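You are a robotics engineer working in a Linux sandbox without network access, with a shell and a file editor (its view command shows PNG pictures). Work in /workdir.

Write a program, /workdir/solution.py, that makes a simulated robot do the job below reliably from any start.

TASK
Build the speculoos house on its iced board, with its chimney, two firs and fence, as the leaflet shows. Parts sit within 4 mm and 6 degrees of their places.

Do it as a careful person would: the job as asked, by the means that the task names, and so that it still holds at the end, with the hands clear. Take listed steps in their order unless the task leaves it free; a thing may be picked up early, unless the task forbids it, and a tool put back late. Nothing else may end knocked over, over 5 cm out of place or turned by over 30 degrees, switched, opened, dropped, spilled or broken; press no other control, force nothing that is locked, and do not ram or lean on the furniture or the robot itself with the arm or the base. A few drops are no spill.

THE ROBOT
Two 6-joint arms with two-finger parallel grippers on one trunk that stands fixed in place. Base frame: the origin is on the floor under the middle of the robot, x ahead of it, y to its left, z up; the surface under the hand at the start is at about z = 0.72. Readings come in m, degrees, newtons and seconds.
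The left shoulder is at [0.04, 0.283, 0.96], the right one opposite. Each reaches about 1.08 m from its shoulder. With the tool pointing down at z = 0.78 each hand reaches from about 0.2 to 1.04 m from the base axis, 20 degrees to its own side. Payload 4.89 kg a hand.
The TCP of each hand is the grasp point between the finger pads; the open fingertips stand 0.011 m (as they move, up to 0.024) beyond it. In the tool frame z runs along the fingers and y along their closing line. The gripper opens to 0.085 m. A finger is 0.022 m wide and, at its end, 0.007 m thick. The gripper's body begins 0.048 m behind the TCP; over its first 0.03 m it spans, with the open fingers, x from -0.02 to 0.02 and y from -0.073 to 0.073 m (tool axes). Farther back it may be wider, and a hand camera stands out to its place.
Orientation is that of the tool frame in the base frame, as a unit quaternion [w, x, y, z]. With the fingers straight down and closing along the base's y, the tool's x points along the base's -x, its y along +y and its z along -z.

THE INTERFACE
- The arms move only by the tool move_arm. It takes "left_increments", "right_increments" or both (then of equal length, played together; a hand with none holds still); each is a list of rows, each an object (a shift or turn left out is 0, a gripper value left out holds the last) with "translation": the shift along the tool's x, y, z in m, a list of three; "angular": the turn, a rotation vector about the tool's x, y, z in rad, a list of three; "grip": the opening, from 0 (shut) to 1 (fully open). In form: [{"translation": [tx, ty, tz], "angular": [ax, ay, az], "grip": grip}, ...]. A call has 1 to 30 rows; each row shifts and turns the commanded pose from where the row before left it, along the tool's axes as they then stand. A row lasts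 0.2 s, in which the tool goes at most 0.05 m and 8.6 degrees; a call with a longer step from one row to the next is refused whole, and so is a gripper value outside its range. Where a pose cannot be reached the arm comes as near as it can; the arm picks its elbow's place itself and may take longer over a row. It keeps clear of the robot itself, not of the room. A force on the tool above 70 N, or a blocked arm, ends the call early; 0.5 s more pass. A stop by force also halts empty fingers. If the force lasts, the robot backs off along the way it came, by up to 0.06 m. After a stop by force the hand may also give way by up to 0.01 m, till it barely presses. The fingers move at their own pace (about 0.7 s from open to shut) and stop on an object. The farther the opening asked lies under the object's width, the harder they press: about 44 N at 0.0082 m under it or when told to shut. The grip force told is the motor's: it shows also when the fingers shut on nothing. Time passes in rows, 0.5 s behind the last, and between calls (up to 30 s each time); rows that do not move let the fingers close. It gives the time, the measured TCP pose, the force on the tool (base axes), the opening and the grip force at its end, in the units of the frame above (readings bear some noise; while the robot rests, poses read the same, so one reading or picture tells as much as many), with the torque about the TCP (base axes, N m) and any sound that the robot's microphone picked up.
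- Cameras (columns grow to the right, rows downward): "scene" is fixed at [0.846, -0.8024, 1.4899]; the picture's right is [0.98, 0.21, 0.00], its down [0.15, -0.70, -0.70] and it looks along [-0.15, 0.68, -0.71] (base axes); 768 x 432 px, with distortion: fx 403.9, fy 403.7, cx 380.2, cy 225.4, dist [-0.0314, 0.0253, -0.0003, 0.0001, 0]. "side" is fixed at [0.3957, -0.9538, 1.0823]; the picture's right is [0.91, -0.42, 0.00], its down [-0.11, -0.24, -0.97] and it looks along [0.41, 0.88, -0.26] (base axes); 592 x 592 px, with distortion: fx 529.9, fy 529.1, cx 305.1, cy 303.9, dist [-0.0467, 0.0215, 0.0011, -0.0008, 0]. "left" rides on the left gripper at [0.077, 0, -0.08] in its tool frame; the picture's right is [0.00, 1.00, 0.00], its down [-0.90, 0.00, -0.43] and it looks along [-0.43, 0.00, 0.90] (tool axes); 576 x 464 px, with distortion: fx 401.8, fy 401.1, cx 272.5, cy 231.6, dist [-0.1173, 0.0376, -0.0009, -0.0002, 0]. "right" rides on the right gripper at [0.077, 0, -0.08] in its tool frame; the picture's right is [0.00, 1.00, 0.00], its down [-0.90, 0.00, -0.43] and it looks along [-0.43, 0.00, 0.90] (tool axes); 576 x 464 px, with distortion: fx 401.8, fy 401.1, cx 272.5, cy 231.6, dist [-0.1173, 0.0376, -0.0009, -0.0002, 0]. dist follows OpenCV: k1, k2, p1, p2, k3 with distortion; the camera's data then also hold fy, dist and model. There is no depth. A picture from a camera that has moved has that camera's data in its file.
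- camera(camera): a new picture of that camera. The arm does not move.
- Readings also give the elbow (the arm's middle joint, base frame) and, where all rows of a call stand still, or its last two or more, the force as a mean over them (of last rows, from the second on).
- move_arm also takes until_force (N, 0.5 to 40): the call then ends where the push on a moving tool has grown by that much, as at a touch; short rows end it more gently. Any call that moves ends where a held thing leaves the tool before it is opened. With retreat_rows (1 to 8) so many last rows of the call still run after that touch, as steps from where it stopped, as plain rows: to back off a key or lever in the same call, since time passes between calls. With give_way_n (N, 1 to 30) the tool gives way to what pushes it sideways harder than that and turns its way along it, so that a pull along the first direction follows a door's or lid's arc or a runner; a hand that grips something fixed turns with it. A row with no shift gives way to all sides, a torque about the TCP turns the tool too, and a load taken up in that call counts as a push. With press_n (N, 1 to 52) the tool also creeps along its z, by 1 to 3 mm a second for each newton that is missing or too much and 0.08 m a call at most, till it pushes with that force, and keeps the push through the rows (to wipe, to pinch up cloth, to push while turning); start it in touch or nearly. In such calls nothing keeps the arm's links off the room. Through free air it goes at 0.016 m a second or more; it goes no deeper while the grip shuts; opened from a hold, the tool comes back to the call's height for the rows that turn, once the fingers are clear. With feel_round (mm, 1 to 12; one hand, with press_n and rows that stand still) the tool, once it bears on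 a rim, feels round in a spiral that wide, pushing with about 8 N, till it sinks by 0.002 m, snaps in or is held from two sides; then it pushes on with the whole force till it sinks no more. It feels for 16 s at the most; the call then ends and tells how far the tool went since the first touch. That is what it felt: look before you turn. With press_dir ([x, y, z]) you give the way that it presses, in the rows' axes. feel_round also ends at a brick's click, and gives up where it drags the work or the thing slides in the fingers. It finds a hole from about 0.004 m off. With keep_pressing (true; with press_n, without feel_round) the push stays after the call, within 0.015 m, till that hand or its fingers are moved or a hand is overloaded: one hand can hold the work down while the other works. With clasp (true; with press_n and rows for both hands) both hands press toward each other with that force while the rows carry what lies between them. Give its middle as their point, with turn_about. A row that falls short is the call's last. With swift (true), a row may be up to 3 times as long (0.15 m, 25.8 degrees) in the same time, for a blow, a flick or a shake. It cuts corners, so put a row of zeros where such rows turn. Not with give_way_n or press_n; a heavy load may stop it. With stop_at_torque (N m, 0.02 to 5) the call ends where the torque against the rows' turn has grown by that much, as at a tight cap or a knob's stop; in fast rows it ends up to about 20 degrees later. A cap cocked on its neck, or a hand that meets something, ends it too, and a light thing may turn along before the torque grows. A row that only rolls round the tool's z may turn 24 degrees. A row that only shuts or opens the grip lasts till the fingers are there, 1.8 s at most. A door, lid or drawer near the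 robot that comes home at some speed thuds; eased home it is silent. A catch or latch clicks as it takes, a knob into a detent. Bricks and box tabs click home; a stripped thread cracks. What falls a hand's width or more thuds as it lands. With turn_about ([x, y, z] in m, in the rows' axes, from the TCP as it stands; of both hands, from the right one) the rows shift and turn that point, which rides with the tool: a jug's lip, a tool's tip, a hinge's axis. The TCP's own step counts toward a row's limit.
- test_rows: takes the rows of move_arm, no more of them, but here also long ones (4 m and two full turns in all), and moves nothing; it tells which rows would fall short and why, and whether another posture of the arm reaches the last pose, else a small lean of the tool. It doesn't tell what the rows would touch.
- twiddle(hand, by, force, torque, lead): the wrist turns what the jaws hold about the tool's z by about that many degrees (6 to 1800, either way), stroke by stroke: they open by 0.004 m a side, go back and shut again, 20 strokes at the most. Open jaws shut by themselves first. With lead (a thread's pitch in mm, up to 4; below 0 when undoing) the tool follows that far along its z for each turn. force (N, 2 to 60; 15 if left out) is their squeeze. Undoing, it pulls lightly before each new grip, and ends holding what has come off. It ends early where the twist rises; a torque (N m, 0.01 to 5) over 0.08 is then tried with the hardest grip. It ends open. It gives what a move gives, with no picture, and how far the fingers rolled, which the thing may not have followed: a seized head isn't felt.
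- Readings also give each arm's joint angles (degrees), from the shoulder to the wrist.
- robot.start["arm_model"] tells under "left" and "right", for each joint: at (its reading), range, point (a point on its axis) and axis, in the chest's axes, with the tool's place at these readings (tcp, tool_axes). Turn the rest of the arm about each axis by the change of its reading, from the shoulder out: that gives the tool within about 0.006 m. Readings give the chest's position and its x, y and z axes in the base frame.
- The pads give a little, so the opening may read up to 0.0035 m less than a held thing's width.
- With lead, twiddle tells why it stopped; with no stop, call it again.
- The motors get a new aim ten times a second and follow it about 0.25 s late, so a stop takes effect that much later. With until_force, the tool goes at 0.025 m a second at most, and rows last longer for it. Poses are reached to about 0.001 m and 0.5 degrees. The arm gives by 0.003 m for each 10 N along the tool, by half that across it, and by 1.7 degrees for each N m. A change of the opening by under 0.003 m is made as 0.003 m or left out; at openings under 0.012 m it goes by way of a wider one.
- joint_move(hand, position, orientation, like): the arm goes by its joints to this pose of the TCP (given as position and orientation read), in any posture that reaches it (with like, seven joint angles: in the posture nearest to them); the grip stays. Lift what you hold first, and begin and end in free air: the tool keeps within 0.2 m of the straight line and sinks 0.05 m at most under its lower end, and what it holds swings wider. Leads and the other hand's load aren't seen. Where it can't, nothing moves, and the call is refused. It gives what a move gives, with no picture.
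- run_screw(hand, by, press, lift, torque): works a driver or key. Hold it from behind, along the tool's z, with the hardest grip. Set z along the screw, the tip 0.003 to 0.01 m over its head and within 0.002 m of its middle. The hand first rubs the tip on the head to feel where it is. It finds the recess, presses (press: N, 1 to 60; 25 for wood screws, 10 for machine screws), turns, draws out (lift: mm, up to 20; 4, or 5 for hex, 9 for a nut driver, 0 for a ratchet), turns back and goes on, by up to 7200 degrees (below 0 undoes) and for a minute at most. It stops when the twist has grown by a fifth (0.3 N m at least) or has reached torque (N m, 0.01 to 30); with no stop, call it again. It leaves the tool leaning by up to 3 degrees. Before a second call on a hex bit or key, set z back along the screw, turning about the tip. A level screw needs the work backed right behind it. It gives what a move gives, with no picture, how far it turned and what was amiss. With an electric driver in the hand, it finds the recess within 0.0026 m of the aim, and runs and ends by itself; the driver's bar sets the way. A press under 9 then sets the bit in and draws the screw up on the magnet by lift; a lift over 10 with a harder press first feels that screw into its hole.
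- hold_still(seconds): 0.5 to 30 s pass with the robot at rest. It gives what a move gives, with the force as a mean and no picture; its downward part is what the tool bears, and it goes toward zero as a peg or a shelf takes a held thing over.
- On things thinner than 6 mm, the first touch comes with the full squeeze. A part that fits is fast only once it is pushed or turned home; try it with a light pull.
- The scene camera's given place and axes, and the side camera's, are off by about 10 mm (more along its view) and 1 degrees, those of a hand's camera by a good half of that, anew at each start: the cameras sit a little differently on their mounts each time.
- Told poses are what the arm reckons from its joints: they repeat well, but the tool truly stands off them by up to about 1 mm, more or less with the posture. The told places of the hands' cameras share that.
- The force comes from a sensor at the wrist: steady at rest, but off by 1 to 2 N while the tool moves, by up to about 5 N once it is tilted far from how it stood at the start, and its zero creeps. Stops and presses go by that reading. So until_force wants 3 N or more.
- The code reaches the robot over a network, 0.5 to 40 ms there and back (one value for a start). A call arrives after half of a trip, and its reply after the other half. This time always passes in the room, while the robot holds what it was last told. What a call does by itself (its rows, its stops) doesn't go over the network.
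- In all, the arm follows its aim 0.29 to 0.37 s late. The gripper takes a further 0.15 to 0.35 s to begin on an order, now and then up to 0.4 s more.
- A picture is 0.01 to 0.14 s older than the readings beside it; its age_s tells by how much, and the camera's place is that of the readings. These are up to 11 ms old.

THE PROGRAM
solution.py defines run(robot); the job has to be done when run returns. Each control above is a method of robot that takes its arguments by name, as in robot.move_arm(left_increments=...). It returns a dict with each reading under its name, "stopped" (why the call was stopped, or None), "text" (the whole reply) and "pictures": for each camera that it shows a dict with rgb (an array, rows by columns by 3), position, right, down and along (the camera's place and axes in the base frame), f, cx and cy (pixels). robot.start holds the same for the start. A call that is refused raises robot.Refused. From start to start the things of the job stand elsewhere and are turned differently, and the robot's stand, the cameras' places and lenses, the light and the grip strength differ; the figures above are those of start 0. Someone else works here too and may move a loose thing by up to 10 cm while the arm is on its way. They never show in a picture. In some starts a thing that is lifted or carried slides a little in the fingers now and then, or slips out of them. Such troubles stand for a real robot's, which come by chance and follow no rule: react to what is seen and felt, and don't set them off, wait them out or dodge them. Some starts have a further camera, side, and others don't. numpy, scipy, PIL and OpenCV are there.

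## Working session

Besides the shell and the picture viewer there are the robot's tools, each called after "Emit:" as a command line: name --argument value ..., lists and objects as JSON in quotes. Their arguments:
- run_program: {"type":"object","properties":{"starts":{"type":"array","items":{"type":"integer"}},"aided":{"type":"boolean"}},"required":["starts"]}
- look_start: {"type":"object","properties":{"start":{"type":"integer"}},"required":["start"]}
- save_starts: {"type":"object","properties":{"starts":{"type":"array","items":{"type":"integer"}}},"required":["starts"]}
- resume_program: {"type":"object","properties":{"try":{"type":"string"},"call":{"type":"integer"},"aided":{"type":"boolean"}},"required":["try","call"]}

Start 0 reads:
time_s: 0.0
left_position: [0.6227, 0.2025, 0.9589]
left_orientation: [0.0, 0.0, 1.0, 0.0]
left_contact_force: [0.0, 0.0, 0.0]
left_moment: [0.0, 0.0, 0.0]
left_gripper_width: 0.0853
left_gripper_force: 0.0
left_joint angles: [8.3, 18.1, 0.0, 96.5, 114.6, 90.0, 8.3]
left_elbow: [0.189, 0.3941, 1.364]
right_position: [0.5532, -0.3262, 1.0385]
right_orientation: [0.0, 0.0, 1.0, 0.0]
right_contact_force: [0.0, 0.0, 0.0]
right_moment: [0.0, 0.0, 0.0]
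right_gripper_width: 0.0853
right_gripper_force: 0.1
right_joint angles: [-4.7, 0.8, 0.0, 104.7, 105.5, 90.0, -4.7]
right_elbow: [0.067, -0.4138, 1.3851]
chest position: [-0.0001, 0.0, 0.9601]
chest axes: [[1.0, 0.0, 0.0], [0.0, 1.0, 0.0], [0.0, 0.0, 1.0]]
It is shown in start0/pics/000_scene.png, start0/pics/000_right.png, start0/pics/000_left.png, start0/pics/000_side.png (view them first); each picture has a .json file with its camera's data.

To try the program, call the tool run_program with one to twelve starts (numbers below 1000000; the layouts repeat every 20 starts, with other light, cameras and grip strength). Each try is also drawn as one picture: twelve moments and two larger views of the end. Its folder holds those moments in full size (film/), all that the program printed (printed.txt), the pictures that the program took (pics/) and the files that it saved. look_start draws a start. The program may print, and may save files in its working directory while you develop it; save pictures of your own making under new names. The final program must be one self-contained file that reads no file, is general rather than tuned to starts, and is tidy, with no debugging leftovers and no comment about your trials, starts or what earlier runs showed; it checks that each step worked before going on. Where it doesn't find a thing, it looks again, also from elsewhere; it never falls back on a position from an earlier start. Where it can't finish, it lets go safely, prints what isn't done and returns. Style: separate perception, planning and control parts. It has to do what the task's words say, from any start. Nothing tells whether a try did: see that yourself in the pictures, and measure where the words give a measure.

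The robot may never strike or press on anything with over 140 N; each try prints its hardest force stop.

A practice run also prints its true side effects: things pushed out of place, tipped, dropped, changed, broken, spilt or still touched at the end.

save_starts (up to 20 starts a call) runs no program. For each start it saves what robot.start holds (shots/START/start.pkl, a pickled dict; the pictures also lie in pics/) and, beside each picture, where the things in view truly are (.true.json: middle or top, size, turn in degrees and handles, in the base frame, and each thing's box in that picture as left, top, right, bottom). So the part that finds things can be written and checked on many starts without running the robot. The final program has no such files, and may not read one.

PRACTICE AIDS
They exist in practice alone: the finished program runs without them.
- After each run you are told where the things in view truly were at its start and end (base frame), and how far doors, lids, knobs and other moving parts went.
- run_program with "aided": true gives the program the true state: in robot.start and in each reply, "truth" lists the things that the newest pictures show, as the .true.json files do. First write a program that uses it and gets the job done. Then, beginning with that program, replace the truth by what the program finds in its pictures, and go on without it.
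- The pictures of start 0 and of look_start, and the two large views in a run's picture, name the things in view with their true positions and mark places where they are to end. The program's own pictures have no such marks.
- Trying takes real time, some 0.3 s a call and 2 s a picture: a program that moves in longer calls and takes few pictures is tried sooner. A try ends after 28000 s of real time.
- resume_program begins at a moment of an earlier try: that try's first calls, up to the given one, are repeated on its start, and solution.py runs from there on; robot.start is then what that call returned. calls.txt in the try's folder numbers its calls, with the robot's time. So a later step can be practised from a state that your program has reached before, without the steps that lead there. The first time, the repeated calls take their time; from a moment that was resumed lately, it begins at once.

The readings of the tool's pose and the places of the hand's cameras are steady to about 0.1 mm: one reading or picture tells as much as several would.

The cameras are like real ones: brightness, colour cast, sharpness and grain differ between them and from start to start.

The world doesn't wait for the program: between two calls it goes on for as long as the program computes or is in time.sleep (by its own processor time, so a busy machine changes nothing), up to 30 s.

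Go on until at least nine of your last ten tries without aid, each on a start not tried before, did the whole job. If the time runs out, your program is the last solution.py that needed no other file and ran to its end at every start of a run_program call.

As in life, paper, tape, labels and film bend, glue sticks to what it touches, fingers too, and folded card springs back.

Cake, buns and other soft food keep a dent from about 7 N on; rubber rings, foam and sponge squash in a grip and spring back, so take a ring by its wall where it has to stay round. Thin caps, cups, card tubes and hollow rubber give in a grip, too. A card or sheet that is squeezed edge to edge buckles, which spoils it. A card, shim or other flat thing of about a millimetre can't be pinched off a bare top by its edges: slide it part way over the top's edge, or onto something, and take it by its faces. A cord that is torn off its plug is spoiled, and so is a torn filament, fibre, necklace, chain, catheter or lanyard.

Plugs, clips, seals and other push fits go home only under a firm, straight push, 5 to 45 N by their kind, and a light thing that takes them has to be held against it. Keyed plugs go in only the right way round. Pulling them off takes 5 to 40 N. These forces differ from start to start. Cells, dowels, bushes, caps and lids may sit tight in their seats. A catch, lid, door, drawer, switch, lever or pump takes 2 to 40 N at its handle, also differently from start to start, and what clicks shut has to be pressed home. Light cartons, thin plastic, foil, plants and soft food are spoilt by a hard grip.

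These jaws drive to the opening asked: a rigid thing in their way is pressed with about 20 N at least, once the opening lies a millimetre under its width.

```bash
cd /workdir; ls -laR . | head -60; nproc; free -g; python3 -c "import cv2, scipy, numpy; print(cv2.__version__, scipy.__version__, numpy.__version__)"; pip list 2>/dev/null
```

```text
.:
total 16
drwxr-xr-x  4 agent agent 4096 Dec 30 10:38 .
drwxr-xr-x 22 root  root  4096 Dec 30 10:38 ..
drwxr-xr-x  2 agent agent 4096 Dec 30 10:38 pics
drwxr-xr-x  3 agent agent 4096 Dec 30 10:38 start0

./pics:
total 8
drwxr-xr-x 2 agent agent 4096 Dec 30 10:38 .
drwxr-xr-x 4 agent agent 4096 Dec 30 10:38 ..

./start0:
total 12
drwxr-xr-x 3 agent agent 4096 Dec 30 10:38 .
drwxr-xr-x 4 agent agent 4096 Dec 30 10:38 ..
drwxr-xr-x 2 agent agent 4096 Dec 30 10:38 pics

./start0/pics:
total 1764
drwxr-xr-x 2 agent agent   4096 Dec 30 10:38 .
drwxr-xr-x 3 agent agent   4096 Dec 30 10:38 ..
-rw-r--r-- 1 agent agent    277 Jan  1  1970 000_left.json
-rw-r--r-- 1 agent agent 312592 Jan  1  1970 000_left.png
-rw-r--r-- 1 agent agent    273 Jan  1  1970 000_right.json
-rw-r--r-- 1 agent agent 309858 Jan  1  1970 000_right.png
-rw-r--r-- 1 agent agent    275 Jan  1  1970 000_scene.json
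-rw-r--r-- 1 agent agent 584706 Jan  1  1970 000_scene.png
-rw-r--r-- 1 agent agent    278 Jan  1  1970 000_side.json
-rw-r--r-- 1 agent agent 565831 Jan  1  1970 000_side.png
2
               total        used        free      shared  buff/cache   available
Mem:               3           0           3           0           0           3
Swap:              0           0           0
4.12.0 1.16.1 2.3.5
```

View /workdir/start0/pics/000_scene.png

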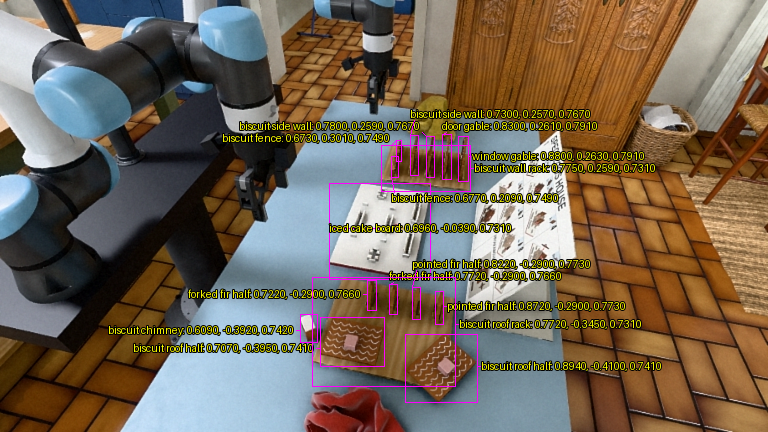

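View /workdir/start0/pics/000_right.png

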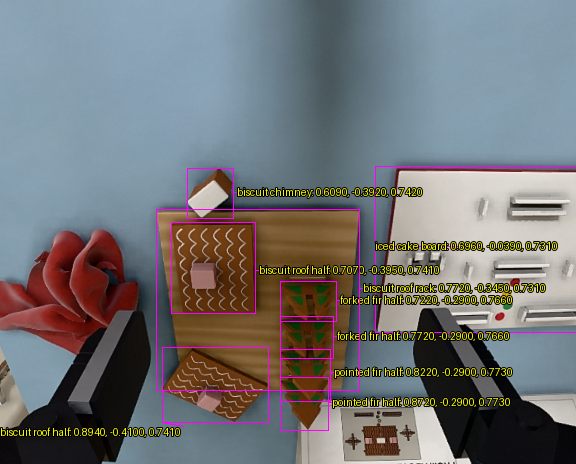

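View /workdir/start0/pics/000_left.png

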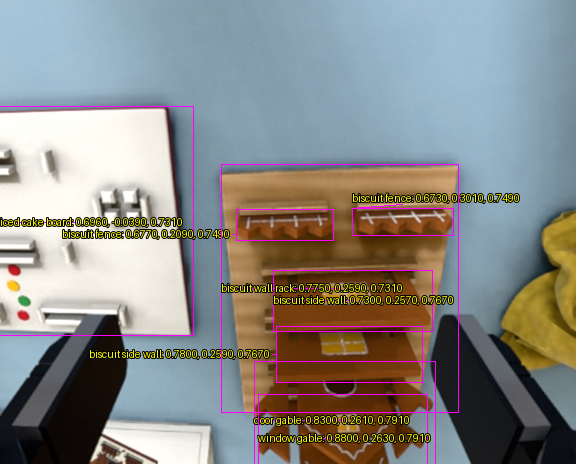

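View /workdir/start0/pics/000_side.png

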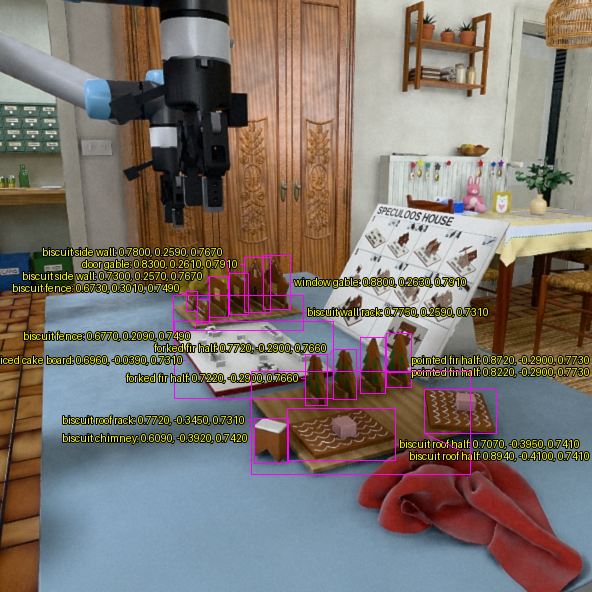

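Emit:
save_starts --starts '[0,1,2,3,4,5,6,7,8,9,10,11,12,13,14,15,16,17,18,19]'

```text
shots/0: start.pkl, pics/000_scene.true.json, pics/000_right.true.json, pics/000_left.true.json, pics/000_side.true.json
shots/1: start.pkl, pics/000_scene.true.json, pics/000_right.true.json, pics/000_left.true.json, pics/000_side.true.json
shots/2: start.pkl, pics/000_scene.true.json, pics/000_right.true.json, pics/000_left.true.json, pics/000_side.true.json
shots/3: start.pkl, pics/000_scene.true.json, pics/000_right.true.json, pics/000_left.true.json, pics/000_side.true.json
shots/4: start.pkl, pics/000_scene.true.json, pics/000_right.true.json, pics/000_left.true.json, pics/000_side.true.json
shots/5: start.pkl, pics/000_scene.true.json, pics/000_right.true.json, pics/000_left.true.json, pics/000_side.true.json
shots/6: start.pkl, pics/000_scene.true.json, pics/000_right.true.json, pics/000_left.true.json, pics/000_side.true.json
shots/7: start.pkl, pics/000_scene.true.json, pics/000_right.true.json, pics/000_left.true.json, pics/000_side.true.json
shots/8: start.pkl, pics/000_scene.true.json, pics/000_right.true.json, pics/000_left.true.json, pics/000_side.true.json
shots/9: start.pkl, pics/000_scene.true.json, pics/000_right.true.json, pics/000_left.true.json, pics/000_side.true.json
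shots/10: start.pkl, pics/000_scene.true.json, pics/000_right.true.json, pics/000_left.true.json, pics/000_side.true.json
shots/11: start.pkl, pics/000_scene.true.json, pics/000_right.true.json, pics/000_left.true.json, pics/000_side.true.json
shots/12: start.pkl, pics/000_scene.true.json, pics/000_right.true.json, pics/000_left.true.json, pics/000_side.true.json
shots/13: start.pkl, pics/000_scene.true.json, pics/000_right.true.json, pics/000_left.true.json, pics/000_side.true.json
shots/14: start.pkl, pics/000_scene.true.json, pics/000_right.true.json, pics/000_left.true.json, pics/000_side.true.json
shots/15: start.pkl, pics/000_scene.true.json, pics/000_right.true.json, pics/000_left.true.json, pics/000_side.true.json
shots/16: start.pkl, pics/000_scene.true.json, pics/000_right.true.json, pics/000_left.true.json, pics/000_side.true.json
shots/17: start.pkl, pics/000_scene.true.json, pics/000_right.true.json, pics/000_left.true.json, pics/000_side.true.json
shots/18: start.pkl, pics/000_scene.true.json, pics/000_right.true.json, pics/000_left.true.json, pics/000_side.true.json
shots/19: start.pkl, pics/000_scene.true.json, pics/000_right.true.json, pics/000_left.true.json, pics/000_side.true.json
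```

```bash
cd /workdir; ls -R shots | head -40; cat start0/pics/*.json
```

```text
shots:
0
1
10
11
12
13
14
15
16
17
18
19
2
3
4
5
6
7
8
9

shots/0:
pics
start.pkl

shots/0/pics:
000_left.json
000_left.png
000_left.true.json
000_right.json
000_right.png
000_right.true.json
000_scene.json
000_scene.png
000_scene.true.json
000_side.json
000_side.png
000_side.true.json

{"position": [0.5452, 0.2014, 1.0386], "right": [0.0007, 1.0, -0.0005], "down": [0.9026, -0.0005, 0.4305], "along": [0.4305, -0.0008, -0.9026], "f": 401.8, "cx": 272.5, "cy": 231.6, "fy": 401.1, "dist": [-0.1173, 0.0376, -0.0009, -0.0002, 0], "model": "radial", "age_s": 0.085}{"position": [0.4761, -0.3255, 1.1184], "right": [0.001, 1.0, 0.0002], "down": [0.9024, -0.001, 0.431], "along": [0.431, -0.0002, -0.9024], "f": 401.8, "cx": 272.5, "cy": 231.6, "fy": 401.1, "dist": [-0.1173, 0.0376, -0.0009, -0.0002, 0], "model": "radial", "age_s": 0.096}{"position": [0.846, -0.8024, 1.4899], "right": [0.9781, 0.208, 0.0], "down": [0.1486, -0.6987, -0.6998], "along": [-0.1456, 0.6845, -0.7143], "f": 403.9, "cx": 380.2, "cy": 225.4, "fy": 403.7, "dist": [-0.0314, 0.0253, -0.0003, 0.0001, 0], "model": "radial", "age_s": 0.097}{"position": [0.3957, -0.9538, 1.0823], "right": [0.9077, -0.4196, 0.0], "down": [-0.1089, -0.2357, -0.9657], "along": [0.4052, 0.8766, -0.2596], "f": 529.9, "cx": 305.1, "cy": 303.9, "fy": 529.1, "dist": [-0.0467, 0.0215, 0.0011, -0.0008, 0], "model": "radial", "age_s": 0.098}
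```

```bash
cd /workdir; cat shots/0/pics/000_scene.true.json; echo; python3 -c "
import pickle
d=pickle.load(open('shots/0/start.pkl','rb'))
for k,v in d.items():
    if k=='pictures':
        for c,p in v.items():
            print(c,{a:(b if a!='rgb' else b.shape) for a,b in p.items()})
    else: print(k,':',v)
"
```

```text
{"time_s": 0.0, "things": [{"name": "iced cake board", "centre": [0.696, -0.039, 0.731], "size": [0.32, 0.21, 0.023], "yaw": 90.0, "tilt": 0, "foot_top_z": [0.72, 0.743], "box": [329, 183, 430, 279]}, {"name": "door gable", "centre": [0.83, 0.261, 0.791], "size": [0.153, 0.007, 0.124], "yaw": -88.0, "tilt": 0, "foot_top_z": [0.729, 0.853], "box": [442, 134, 451, 179]}, {"name": "window gable", "centre": [0.88, 0.263, 0.791], "size": [0.153, 0.007, 0.124], "yaw": -88.0, "tilt": 0, "foot_top_z": [0.729, 0.853], "box": [458, 136, 468, 181]}, {"name": "biscuit side wall", "centre": [0.78, 0.259, 0.767], "size": [0.112, 0.007, 0.077], "yaw": -88.0, "tilt": 0, "foot_top_z": [0.729, 0.806], "box": [426, 136, 434, 177]}, {"name": "biscuit fence", "centre": [0.673, 0.301, 0.749], "size": [0.072, 0.007, 0.04], "yaw": -88.0, "tilt": 0, "foot_top_z": [0.729, 0.769], "box": [396, 140, 401, 161]}, {"name": "biscuit roof half", "centre": [0.707, -0.395, 0.741], "size": [0.087, 0.116, 0.025], "yaw": -90.0, "tilt": 0, "foot_top_z": [0.729, 0.754], "box": [320, 317, 384, 366]}, {"name": "forked fir half", "centre": [0.772, -0.29, 0.766], "size": [0.064, 0.007, 0.074], "yaw": -90.0, "tilt": 0, "foot_top_z": [0.729, 0.803], "box": [389, 284, 397, 314]}, {"name": "pointed fir half", "centre": [0.872, -0.29, 0.773], "size": [0.064, 0.007, 0.088], "yaw": -90.0, "tilt": 0, "foot_top_z": [0.729, 0.817], "box": [435, 291, 443, 324]}, {"name": "biscuit side wall", "centre":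 [0.73, 0.257, 0.767], "size": [0.112, 0.007, 0.077], "yaw": -88.0, "tilt": 0, "foot_top_z": [0.729, 0.806], "box": [410, 135, 418, 175]}, {"name": "biscuit fence", "centre": [0.677, 0.209, 0.749], "size": [0.072, 0.007, 0.04], "yaw": -88.0, "tilt": 0, "foot_top_z": [0.729, 0.769], "box": [391, 156, 398, 177]}, {"name": "biscuit roof half", "centre": [0.894, -0.41, 0.741], "size": [0.087, 0.116, 0.025], "yaw": -34.0, "tilt": 0, "foot_top_z": [0.729, 0.754], "box": [405, 334, 477, 402]}, {"name": "forked fir half", "centre": [0.722, -0.29, 0.766], "size": [0.064, 0.007, 0.074], "yaw": -90.0, "tilt": 0, "foot_top_z": [0.729, 0.803], "box": [367, 280, 376, 310]}, {"name": "pointed fir half", "centre": [0.822, -0.29, 0.773], "size": [0.064, 0.007, 0.088], "yaw": -90.0, "tilt": 0, "foot_top_z": [0.729, 0.817], "box": [412, 287, 420, 319]}, {"name": "biscuit chimney", "centre": [0.609, -0.392, 0.742], "size": [0.036, 0.022, 0.044], "yaw": -52.0, "tilt": 0, "foot_top_z": [0.72, 0.764], "box": [300, 314, 317, 342]}, {"name": "biscuit wall rack", "centre": [0.775, 0.259, 0.731], "size": [0.19, 0.27, 0.023], "yaw": -88.0, "tilt": 0, "foot_top_z": [0.72, 0.743], "box": [381, 145, 470, 191]}, {"name": "biscuit roof rack", "centre": [0.772, -0.345, 0.731], "size": [0.22, 0.27, 0.023], "yaw": -90.0, "tilt": 0, "foot_top_z": [0.72, 0.743], "box": [312, 277, 455, 386]}]}
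stopped : None
text : time_s: 0.0
left_position: [0.6227, 0.2025, 0.9589]
left_orientation: [0.0, 0.0, 1.0, 0.0]
left_contact_force: [0.0, 0.0, 0.0]
left_moment: [0.0, 0.0, 0.0]
left_gripper_width: 0.0853
left_gripper_force: 0.0
left_joint angles: [8.3, 18.1, 0.0, 96.5, 114.6, 90.0, 8.3]
left_elbow: [0.189, 0.3941, 1.364]
right_position: [0.5532, -0.3262, 1.0385]
right_orientation: [0.0, 0.0, 1.0, 0.0]
right_contact_force: [0.0, 0.0, 0.0]
right_moment: [0.0, 0.0, 0.0]
right_gripper_width: 0.0853
right_gripper_force: 0.1
right_joint angles: [-4.7, 0.8, 0.0, 104.7, 105.5, 90.0, -4.7]
right_elbow: [0.067, -0.4138, 1.3851]
chest position: [-0.0001, 0.0, 0.9601]
chest axes: [[1.0, 0.0, 0.0], [0.0, 1.0, 0.0], [0.0, 0.0, 1.0]]
time_s : 0.0
left_position : [0.6227, 0.2025, 0.9589]
left_orientation : [0.0, 0.0, 1.0, 0.0]
left_contact_force : [0.0, 0.0, 0.0]
left_moment : [0.0, 0.0, 0.0]
left_gripper_width : 0.0853
left_gripper_force : 0.0
left_joint angles : [8.3, 18.1, 0.0, 96.5, 114.6, 90.0, 8.3]
left_elbow : [0.189, 0.3941, 1.364]
right_position : [0.5532, -0.3262, 1.0385]
right_orientation : [0.0, 0.0, 1.0, 0.0]
right_contact_force : [0.0, 0.0, 0.0]
right_moment : [0.0, 0.0, 0.0]
right_gripper_width : 0.0853
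right_gripper_force : 0.1
right_joint angles : [-4.7, 0.8, 0.0, 104.7, 105.5, 90.0, -4.7]
right_elbow : [0.067, -0.4138, 1.3851]
chest position : [-0.0001, 0.0, 0.9601]
chest axes : [[1.0, 0.0, 0.0], [0.0, 1.0, 0.0], [0.0, 0.0, 1.0]]
scene {'position': array([ 0.846 , -0.8024,  1.4899]), 'right': array([0.9781, 0.208 , 0.    ]), 'down': array([ 0.1486, -0.6987, -0.6998]), 'along': array([-0.1456,  0.6845, -0.7143]), 'f': 403.9, 'cx': 380.2, 'cy': 225.4, 'fy': 403.7, 'dist': array([-0.0314,  0.0253, -0.0003,  0.0001,  0.    ]), 'model': 'radial', 'age_s': 0.097, 'rgb': (432, 768, 3)}
right {'position': array([ 0.4761, -0.3255,  1.1184]), 'right': array([1.e-03, 1.e+00, 2.e-04]), 'down': array([ 0.9024, -0.001 ,  0.431 ]), 'along': array([ 4.310e-01, -2.000e-04, -9.024e-01]), 'f': 401.8, 'cx': 272.5, 'cy': 231.6, 'fy': 401.1, 'dist': array([-0.1173,  0.0376, -0.0009, -0.0002,  0.    ]), 'model': 'radial', 'age_s': 0.096, 'rgb': (464, 576, 3)}
left {'position': array([0.5452, 0.2014, 1.0386]), 'right': array([ 7.e-04,  1.e+00, -5.e-04]), 'down': array([ 9.026e-01, -5.000e-04,  4.305e-01]), 'along': array([ 4.305e-01, -8.000e-04, -9.026e-01]), 'f': 401.8, 'cx': 272.5, 'cy': 231.6, 'fy': 401.1, 'dist': array([-0.1173,  0.0376, -0.0009, -0.0002,  0.    ]), 'model': 'radial', 'age_s': 0.085, 'rgb': (464, 576, 3)}
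side {'position': array([ 0.3957, -0.9538,  1.0823]), 'right': array([ 0.9077, -0.4196,  0.    ]), 'down': array([-0.1089, -0.2357, -0.9657]), 'along': array([ 0.4052,  0.8766, -0.2596]), 'f': 529.9, 'cx': 305.1, 'cy': 303.9, 'fy': 529.1, 'dist': array([-0.0467,  0.0215,  0.0011, -0.0008,  0.    ]), 'model': 'radial', 'age_s': 0.098, 'rgb': (592, 592, 3)}
arm_model : {'left': {'at': [8.3, 18.05, 0.0, 96.54, 114.58, 89.99, 8.27], 'range': [[-170.0, 170.0], [-95.0, 112.0], [0.0, 0.0], [2.0, 164.0], [-66.0, 273.0], [-170.0, 170.0], [-175.0, 175.0]], 'point': [[0.06, 0.42, 0.0], [0.0401, 0.2834, 0.0], [0.0401, 0.2834, 0.0], [0.1893, 0.3941, 0.4041], [0.542, 0.3426, 0.2409], [0.5237, 0.2169, 0.2409], [0.6226, 0.2025, 0.1409]], 'axis': [[0.0, 0.0, -1.0], [0.1443, 0.9895, 0.0], [0.0, 0.0, 0.0], [0.1443, 0.9895, 0.0], [-0.1443, -0.9895, 0.0], [0.9895, -0.1443, -0.0002], [0.0002, 0.0002, 1.0]], 'slides': [False, False, False, False, False, False, False], 'tcp': [0.6226, 0.2025, -0.0011], 'tool_axes': [[-1.0, 0.0004, 0.0002], [0.0004, 1.0, -0.0002], [-0.0002, -0.0002, -1.0]]}, 'right': {'at': [-4.72, 0.81, 0.0, 104.68, 105.5, 89.97, -4.68], 'range': [[-170.0, 170.0], [-95.0, 112.0], [0.0, 0.0], [2.0, 164.0], [-66.0, 273.0], [-170.0, 170.0], [-175.0, 175.0]], 'point': [[0.06, -0.42, 0.0], [0.0714, -0.2825, 0.0], [0.0714, -0.2825, 0.0], [0.0666, -0.4135, 0.425], [0.443, -0.4446, 0.3203], [0.4535, -0.318, 0.3203], [0.5532, -0.3262, 0.2203]], 'axis': [[0.0, 0.0, 1.0], [0.0823, 0.9966, 0.0], [0.0, 0.0, 0.0], [0.0823, 0.9966, 0.0], [-0.0823, -0.9966, 0.0], [-0.9966, 0.0823, -0.0003], [0.0003, 0.0004, -1.0]], 'slides': [False, False, False, False, False, False, False], 'tcp': [0.5532, -0.3262, 0.0783], 'tool_axes': [[-1.0, 0.0008, -0.0003], [0.0008, 1.0, 0.0004], [0.0003, 0.0004, -1.0]]}}
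```

```bash
cd /workdir; mkdir -p v; python3 -c "
from PIL import Image
for g in range(0,20,6):
    ims=[Image.open(f'shots/{i}/pics/000_scene.png').convert('RGB') for i in range(g,min(g+6,20))]
    W=max(i.size[0] for i in ims);H=max(i.size[1] for i in ims)
    o=Image.new('RGB',(W*2,H*3))
    for k,i in enumerate(ims): o.paste(i,((k%2)*W,(k//2)*H))
    o.save(f'v/scenes{g}.png'); print([i.size for i in ims])
"
```

```text
[(768, 432), (768, 432), (768, 432), (768, 432), (768, 432), (768, 432)]
[(768, 432), (768, 432), (768, 432), (768, 432), (768, 432), (768, 432)]
[(768, 432), (768, 432), (768, 432), (768, 432), (768, 432), (768, 432)]
[(768, 432), (768, 432)]
```

View /workdir/v/scenes0.png

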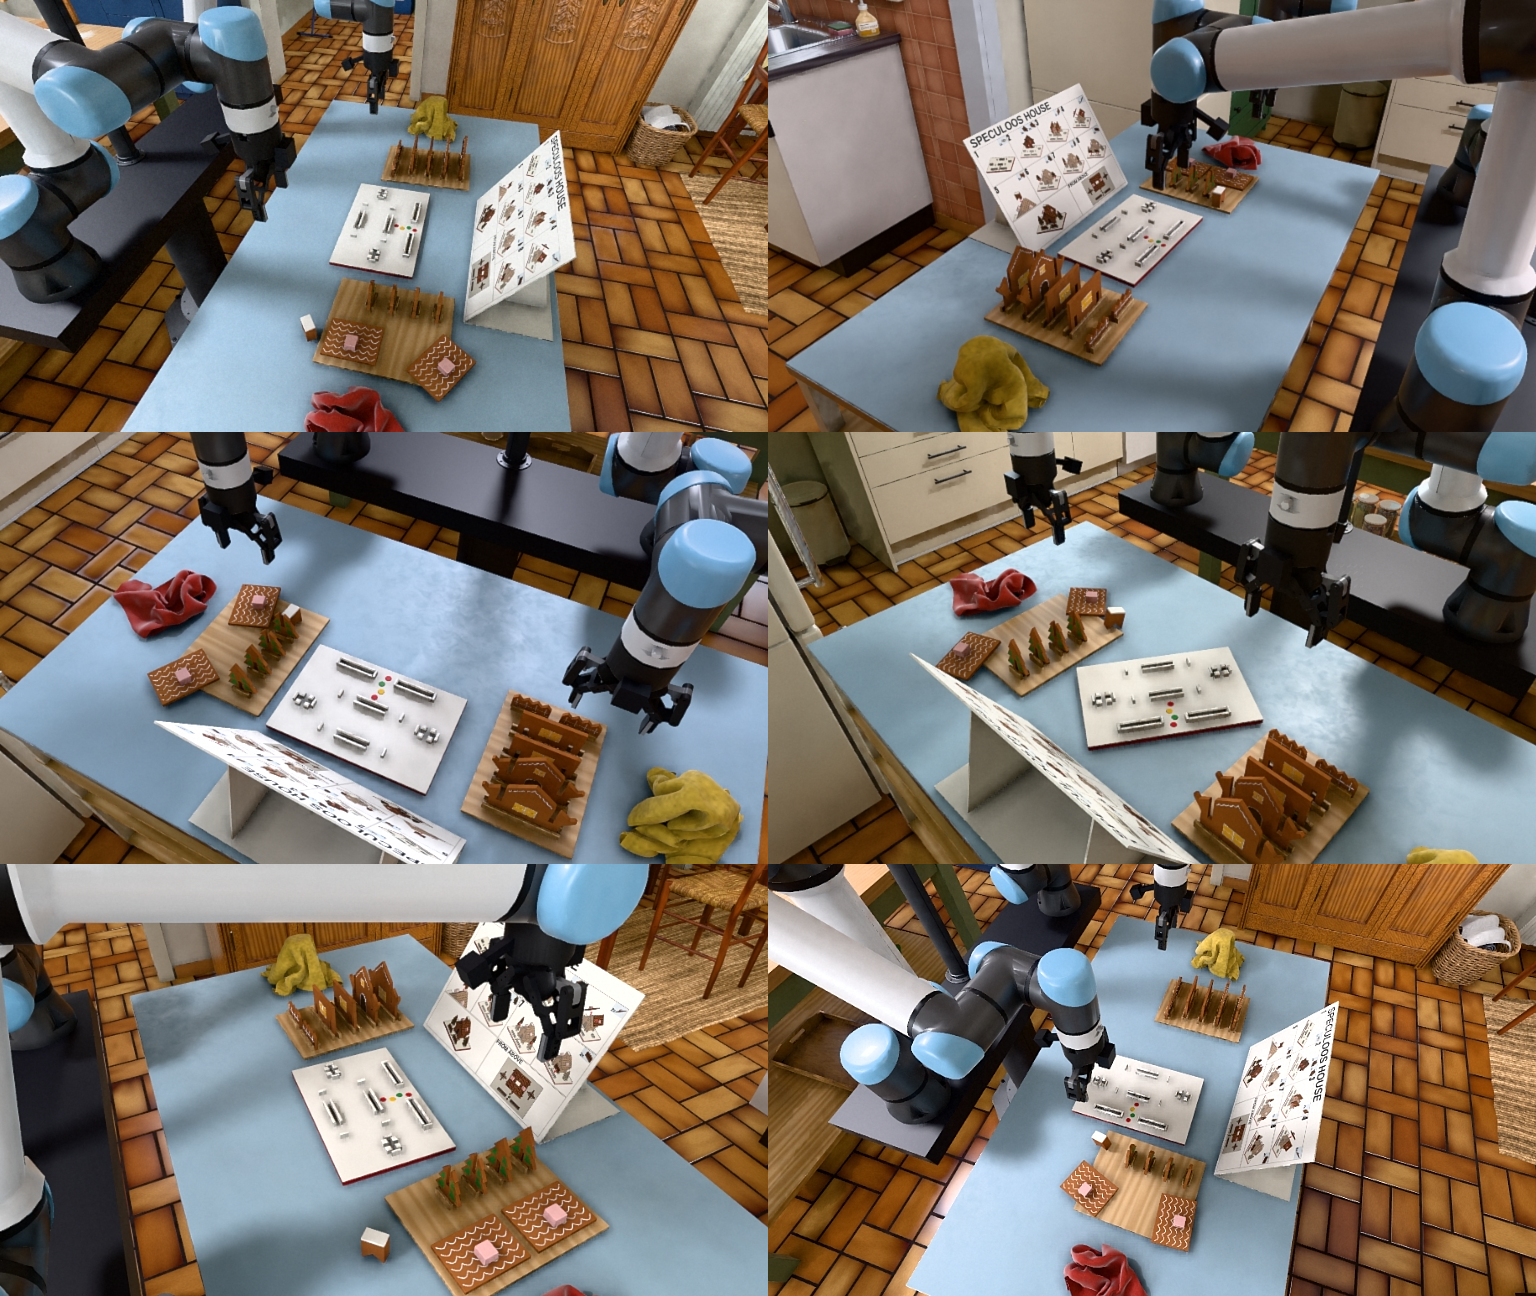

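```bash
cd /workdir; python3 -c "
import json,glob,pickle
for s in range(20):
    d=pickle.load(open(f'shots/{s}/start.pkl','rb'))
    print('==',s,list(d['pictures']),d['left_position'],d['right_position'],d['chest position'], d['pictures']['left']['f'],d['pictures']['right']['f'], d['pictures']['scene']['position'])
    T={}
    for f in glob.glob(f'shots/{s}/pics/*.true.json'):
        for t in json.load(open(f))['things']:
            T[(t['name'],tuple(t['centre']))]=t
    for k in sorted(T):
        t=T[k]
        if s<4 or t['name'] in('iced cake board','biscuit wall rack','biscuit roof rack','biscuit chimney','biscuit roof half') or t['name'] not in ('biscuit fence','biscuit side wall','door gable','window gable','forked fir half','pointed fir half'): print('  ',t['name'],t['centre'],t['size'],t['yaw'],t['tilt'],t['foot_top_z'])
"
```

```text
== 0 ['scene', 'right', 'left', 'side'] [0.6227, 0.2025, 0.9589] [0.5532, -0.3262, 1.0385] [-0.0001, 0.0, 0.9601] 401.8 401.8 [ 0.846  -0.8024  1.4899]
   biscuit chimney [0.609, -0.392, 0.742] [0.036, 0.022, 0.044] -52.0 0 [0.72, 0.764]
   biscuit fence [0.673, 0.301, 0.749] [0.072, 0.007, 0.04] -88.0 0 [0.729, 0.769]
   biscuit fence [0.677, 0.209, 0.749] [0.072, 0.007, 0.04] -88.0 0 [0.729, 0.769]
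   biscuit roof half [0.707, -0.395, 0.741] [0.087, 0.116, 0.025] -90.0 0 [0.729, 0.754]
   biscuit roof half [0.894, -0.41, 0.741] [0.087, 0.116, 0.025] -34.0 0 [0.729, 0.754]
   biscuit roof rack [0.772, -0.345, 0.731] [0.22, 0.27, 0.023] -90.0 0 [0.72, 0.743]
   biscuit side wall [0.73, 0.257, 0.767] [0.112, 0.007, 0.077] -88.0 0 [0.729, 0.806]
   biscuit side wall [0.78, 0.259, 0.767] [0.112, 0.007, 0.077] -88.0 0 [0.729, 0.806]
   biscuit wall rack [0.775, 0.259, 0.731] [0.19, 0.27, 0.023] -88.0 0 [0.72, 0.743]
   door gable [0.83, 0.261, 0.791] [0.153, 0.007, 0.124] -88.0 0 [0.729, 0.853]
   forked fir half [0.722, -0.29, 0.766] [0.064, 0.007, 0.074] -90.0 0 [0.729, 0.803]
   forked fir half [0.772, -0.29, 0.766] [0.064, 0.007, 0.074] -90.0 0 [0.729, 0.803]
   iced cake board [0.696, -0.039, 0.731] [0.32, 0.21, 0.023] 90.0 0 [0.72, 0.743]
   pointed fir half [0.822, -0.29, 0.773] [0.064, 0.007, 0.088] -90.0 0 [0.729, 0.817]
   pointed fir half [0.872, -0.29, 0.773] [0.064, 0.007, 0.088] -90.0 0 [0.729, 0.817]
   window gable [0.88, 0.263, 0.791] [0.153, 0.007, 0.124] -88.0 0 [0.729, 0.853]
== 1 ['scene', 'right', 'left', 'side'] [0.5593, 0.25, 1.034] [0.5354, -0.1663, 1.016] [0.0001, 0.0, 0.96] 401.8 401.8 [0.1706 1.0511 1.4988]
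   biscuit chimney [0.627, -0.171, 0.751] [0.036, 0.022, 0.044] 93.0 0 [0.729, 0.773]
   biscuit fence [0.624, 0.405, 0.749] [0.072, 0.007, 0.04] -88.0 0 [0.729, 0.769]
   biscuit fence [0.628, 0.313, 0.749] [0.072, 0.007, 0.04] -88.0 0 [0.729, 0.769]
   biscuit roof half [0.652, -0.31, 0.741] [0.087, 0.116, 0.025] -90.0 0 [0.729, 0.754]
   biscuit roof half [0.782, -0.31, 0.741] [0.087, 0.116, 0.025] -90.0 0 [0.729, 0.754]
   biscuit roof rack [0.718, -0.26, 0.731] [0.22, 0.27, 0.023] -90.0 0 [0.72, 0.743]
   biscuit side wall [0.681, 0.361, 0.767] [0.112, 0.007, 0.077] -88.0 0 [0.729, 0.806]
   biscuit side wall [0.731, 0.363, 0.767] [0.112, 0.007, 0.077] -88.0 0 [0.729, 0.806]
   biscuit wall rack [0.726, 0.363, 0.731] [0.19, 0.27, 0.023] -88.0 0 [0.72, 0.743]
   door gable [0.781, 0.365, 0.791] [0.153, 0.007, 0.124] -88.0 0 [0.729, 0.853]
   forked fir half [0.668, -0.205, 0.766] [0.064, 0.007, 0.074] -90.0 0 [0.729, 0.803]
   forked fir half [0.718, -0.205, 0.766] [0.064, 0.007, 0.074] -90.0 0 [0.729, 0.803]
   iced cake board [0.746, 0.063, 0.731] [0.32, 0.21, 0.023] -93.0 0 [0.72, 0.743]
   pointed fir half [0.768, -0.205, 0.773] [0.064, 0.007, 0.088] -90.0 0 [0.729, 0.817]
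   pointed fir half [0.818, -0.205, 0.773] [0.064, 0.007, 0.088] -90.0 0 [0.729, 0.817]
   window gable [0.831, 0.367, 0.791] [0.153, 0.007, 0.124] -88.0 0 [0.729, 0.853]
== 2 ['scene', 'right', 'left', 'side'] [0.6942, 0.3611, 0.9836] [0.634, -0.2786, 0.9644] [0.0, -0.0, 0.96] 401.8 401.8 [1.1765 0.2527 1.6094]
   biscuit chimney [0.587, -0.246, 0.751] [0.036, 0.022, 0.044] 177.0 0 [0.729, 0.773]
   biscuit fence [0.567, 0.356, 0.749] [0.072, 0.007, 0.04] -89.0 0 [0.729, 0.769]
   biscuit fence [0.569, 0.264, 0.749] [0.072, 0.007, 0.04] -89.0 0 [0.729, 0.769]
   biscuit roof half [0.581, -0.346, 0.741] [0.087, 0.116, 0.025] 110.0 0 [0.729, 0.754]
   biscuit roof half [0.8, -0.365, 0.741] [0.087, 0.116, 0.025] 60.0 0 [0.729, 0.754]
   biscuit roof rack [0.672, -0.295, 0.731] [0.22, 0.27, 0.023] -90.0 0 [0.72, 0.743]
   biscuit side wall [0.623, 0.311, 0.767] [0.112, 0.007, 0.077] -89.0 0 [0.729, 0.806]
   biscuit side wall [0.673, 0.312, 0.767] [0.112, 0.007, 0.077] -89.0 0 [0.729, 0.806]
   biscuit wall rack [0.668, 0.312, 0.731] [0.19, 0.27, 0.023] -89.0 0 [0.72, 0.743]
   door gable [0.723, 0.313, 0.791] [0.153, 0.007, 0.124] -89.0 0 [0.729, 0.853]
   forked fir half [0.622, -0.24, 0.766] [0.064, 0.007, 0.074] -90.0 0 [0.729, 0.803]
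   forked fir half [0.672, -0.24, 0.766] [0.064, 0.007, 0.074] -90.0 0 [0.729, 0.803]
   iced cake board [0.707, -0.005, 0.731] [0.32, 0.21, 0.023] -88.0 0 [0.72, 0.743]
   pointed fir half [0.722, -0.24, 0.773] [0.064, 0.007, 0.088] -90.0 0 [0.729, 0.817]
   pointed fir half [0.772, -0.24, 0.773] [0.064, 0.007, 0.088] -90.0 0 [0.729, 0.817]
   window gable [0.773, 0.314, 0.791] [0.153, 0.007, 0.124] -89.0 0 [0.729, 0.853]
== 3 ['scene', 'right', 'left', 'side'] [0.6392, 0.2864, 1.0376] [0.64, -0.2313, 0.9794] [0.0001, -0.0, 0.96] 401.8 401.8 [1.1527 0.5588 1.4683]
   biscuit chimney [0.53, -0.171, 0.746] [0.036, 0.022, 0.044] -20.0 15 [0.72, 0.772]
   biscuit fence [0.572, 0.304, 0.749] [0.072, 0.007, 0.04] -90.0 0 [0.729, 0.769]
   biscuit fence [0.572, 0.396, 0.749] [0.072, 0.007, 0.04] -90.0 0 [0.729, 0.769]
   biscuit roof half [0.518, -0.28, 0.74] [0.087, 0.116, 0.025] 136.0 6 [0.72, 0.759]
   biscuit roof half [0.817, -0.31, 0.74] [0.087, 0.116, 0.025] -70.0 7 [0.72, 0.761]
   biscuit roof rack [0.672, -0.245, 0.731] [0.22, 0.27, 0.023] -90.0 0 [0.72, 0.743]
   biscuit side wall [0.627, 0.35, 0.767] [0.112, 0.007, 0.077] -90.0 0 [0.729, 0.806]
   biscuit side wall [0.677, 0.35, 0.767] [0.112, 0.007, 0.077] -90.0 0 [0.729, 0.806]
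   biscuit wall rack [0.672, 0.35, 0.731] [0.19, 0.27, 0.023] -90.0 0 [0.72, 0.743]
   door gable [0.727, 0.35, 0.791] [0.153, 0.007, 0.124] -90.0 0 [0.729, 0.853]
   forked fir half [0.622, -0.19, 0.766] [0.064, 0.007, 0.074] -90.0 0 [0.729, 0.803]
   forked fir half [0.672, -0.19, 0.766] [0.064, 0.007, 0.074] -90.0 0 [0.729, 0.803]
   iced cake board [0.609, 0.056, 0.731] [0.32, 0.21, 0.023] 146.0 0 [0.72, 0.743]
   pointed fir half [0.722, -0.19, 0.773] [0.064, 0.007, 0.088] -90.0 0 [0.729, 0.817]
   pointed fir half [0.772, -0.19, 0.773] [0.064, 0.007, 0.088] -90.0 0 [0.729, 0.817]
   window gable [0.777, 0.35, 0.791] [0.153, 0.007, 0.124] -90.0 0 [0.729, 0.853]
== 4 ['scene', 'right', 'left', 'side'] [0.5359, 0.2558, 1.0325] [0.679, -0.3268, 1.0582] [-0.0001, 0.0, 0.96] 401.8 401.8 [ 0.2938 -0.7425  1.4108]
   biscuit chimney [0.482, -0.322, 0.742] [0.036, 0.022, 0.044] -47.0 0 [0.72, 0.764]
   biscuit roof half [0.617, -0.393, 0.741] [0.087, 0.116, 0.025] -86.0 0 [0.729, 0.754]
   biscuit roof half [0.747, -0.385, 0.741] [0.087, 0.116, 0.025] -86.0 0 [0.729, 0.754]
   biscuit roof rack [0.679, -0.339, 0.731] [0.22, 0.27, 0.023] -86.0 0 [0.72, 0.743]
   biscuit wall rack [0.679, 0.267, 0.731] [0.19, 0.27, 0.023] -89.0 0 [0.72, 0.743]
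   iced cake board [0.603, -0.03, 0.731] [0.32, 0.21, 0.023] 86.0 0 [0.72, 0.743]
== 5 ['scene', 'right', 'left', 'side'] [0.5456, 0.1278, 1.0096] [0.5251, -0.3287, 1.0017] [0.0, 0.0001, 0.9599] 401.8 401.8 [ 0.7538 -0.662   1.6563]
   biscuit chimney [0.532, -0.361, 0.746] [0.036, 0.022, 0.044] -14.0 15 [0.72, 0.772]
   biscuit roof half [0.546, -0.481, 0.741] [0.087, 0.116, 0.025] -110.0 0 [0.729, 0.754]
   biscuit roof half [0.767, -0.491, 0.741] [0.087, 0.116, 0.025] 5.0 0 [0.729, 0.754]
   biscuit roof rack [0.666, -0.434, 0.731] [0.22, 0.27, 0.023] -91.0 0 [0.72, 0.743]
   biscuit wall rack [0.669, 0.166, 0.731] [0.19, 0.27, 0.023] -90.0 0 [0.72, 0.743]
   iced cake board [0.577, -0.195, 0.731] [0.32, 0.21, 0.023] 0.0 0 [0.72, 0.743]
== 6 ['scene', 'right', 'left', 'side'] [0.5538, 0.2526, 1.0157] [0.5807, -0.305, 1.0625] [-0.0001, 0.0, 0.9599] 401.8 401.8 [0.7445 0.5392 1.5707]
   biscuit chimney [0.579, -0.29, 0.746] [0.036, 0.022, 0.044] -38.0 15 [0.72, 0.772]
   biscuit roof half [0.599, -0.428, 0.741] [0.087, 0.116, 0.025] 162.0 0 [0.729, 0.754]
   biscuit roof half [0.762, -0.422, 0.741] [0.087, 0.116, 0.025] 12.0 0 [0.729, 0.754]
   biscuit roof rack [0.716, -0.361, 0.731] [0.22, 0.27, 0.023] -91.0 0 [0.72, 0.743]
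   biscuit wall rack [0.716, 0.261, 0.731] [0.19, 0.27, 0.023] -86.0 0 [0.72, 0.743]
   iced cake board [0.721, -0.03, 0.731] [0.32, 0.21, 0.023] -85.0 0 [0.72, 0.743]
== 7 ['scene', 'right', 'left', 'side'] [0.6317, 0.4038, 1.002] [0.533, -0.172, 1.0639] [0.0, -0.0, 0.96] 401.8 401.8 [ 0.4953 -0.6641  1.4304]
   biscuit chimney [0.739, -0.192, 0.751] [0.036, 0.022, 0.044] 26.0 0 [0.729, 0.773]
   biscuit roof half [0.755, -0.302, 0.741] [0.087, 0.116, 0.025] -93.0 0 [0.729, 0.754]
   biscuit roof half [0.885, -0.309, 0.741] [0.087, 0.116, 0.025] -93.0 0 [0.729, 0.754]
   biscuit wall rack [0.822, 0.35, 0.731] [0.19, 0.27, 0.023] -90.0 0 [0.72, 0.743]
   iced cake board [0.753, 0.065, 0.731] [0.32, 0.21, 0.023] -83.0 0 [0.72, 0.743]Traceback (most recent call last):
  File "<string>", line 12, in <module>
    if s<4 or t['name'] in('iced cake board','biscuit wall rack','biscuit roof rack','biscuit chimney','biscuit roof half') or t['name'] not in ('biscuit fence','biscuit side wall','door gable','window gable','forked fir half','pointed fir half'): print('  ',t['name'],t['centre'],t['size'],t['yaw'],t['tilt'],t['foot_top_z'])
                                                                                                                                                                                                                                                                                         ~^^^^^^^^
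KeyError: 'size'
```

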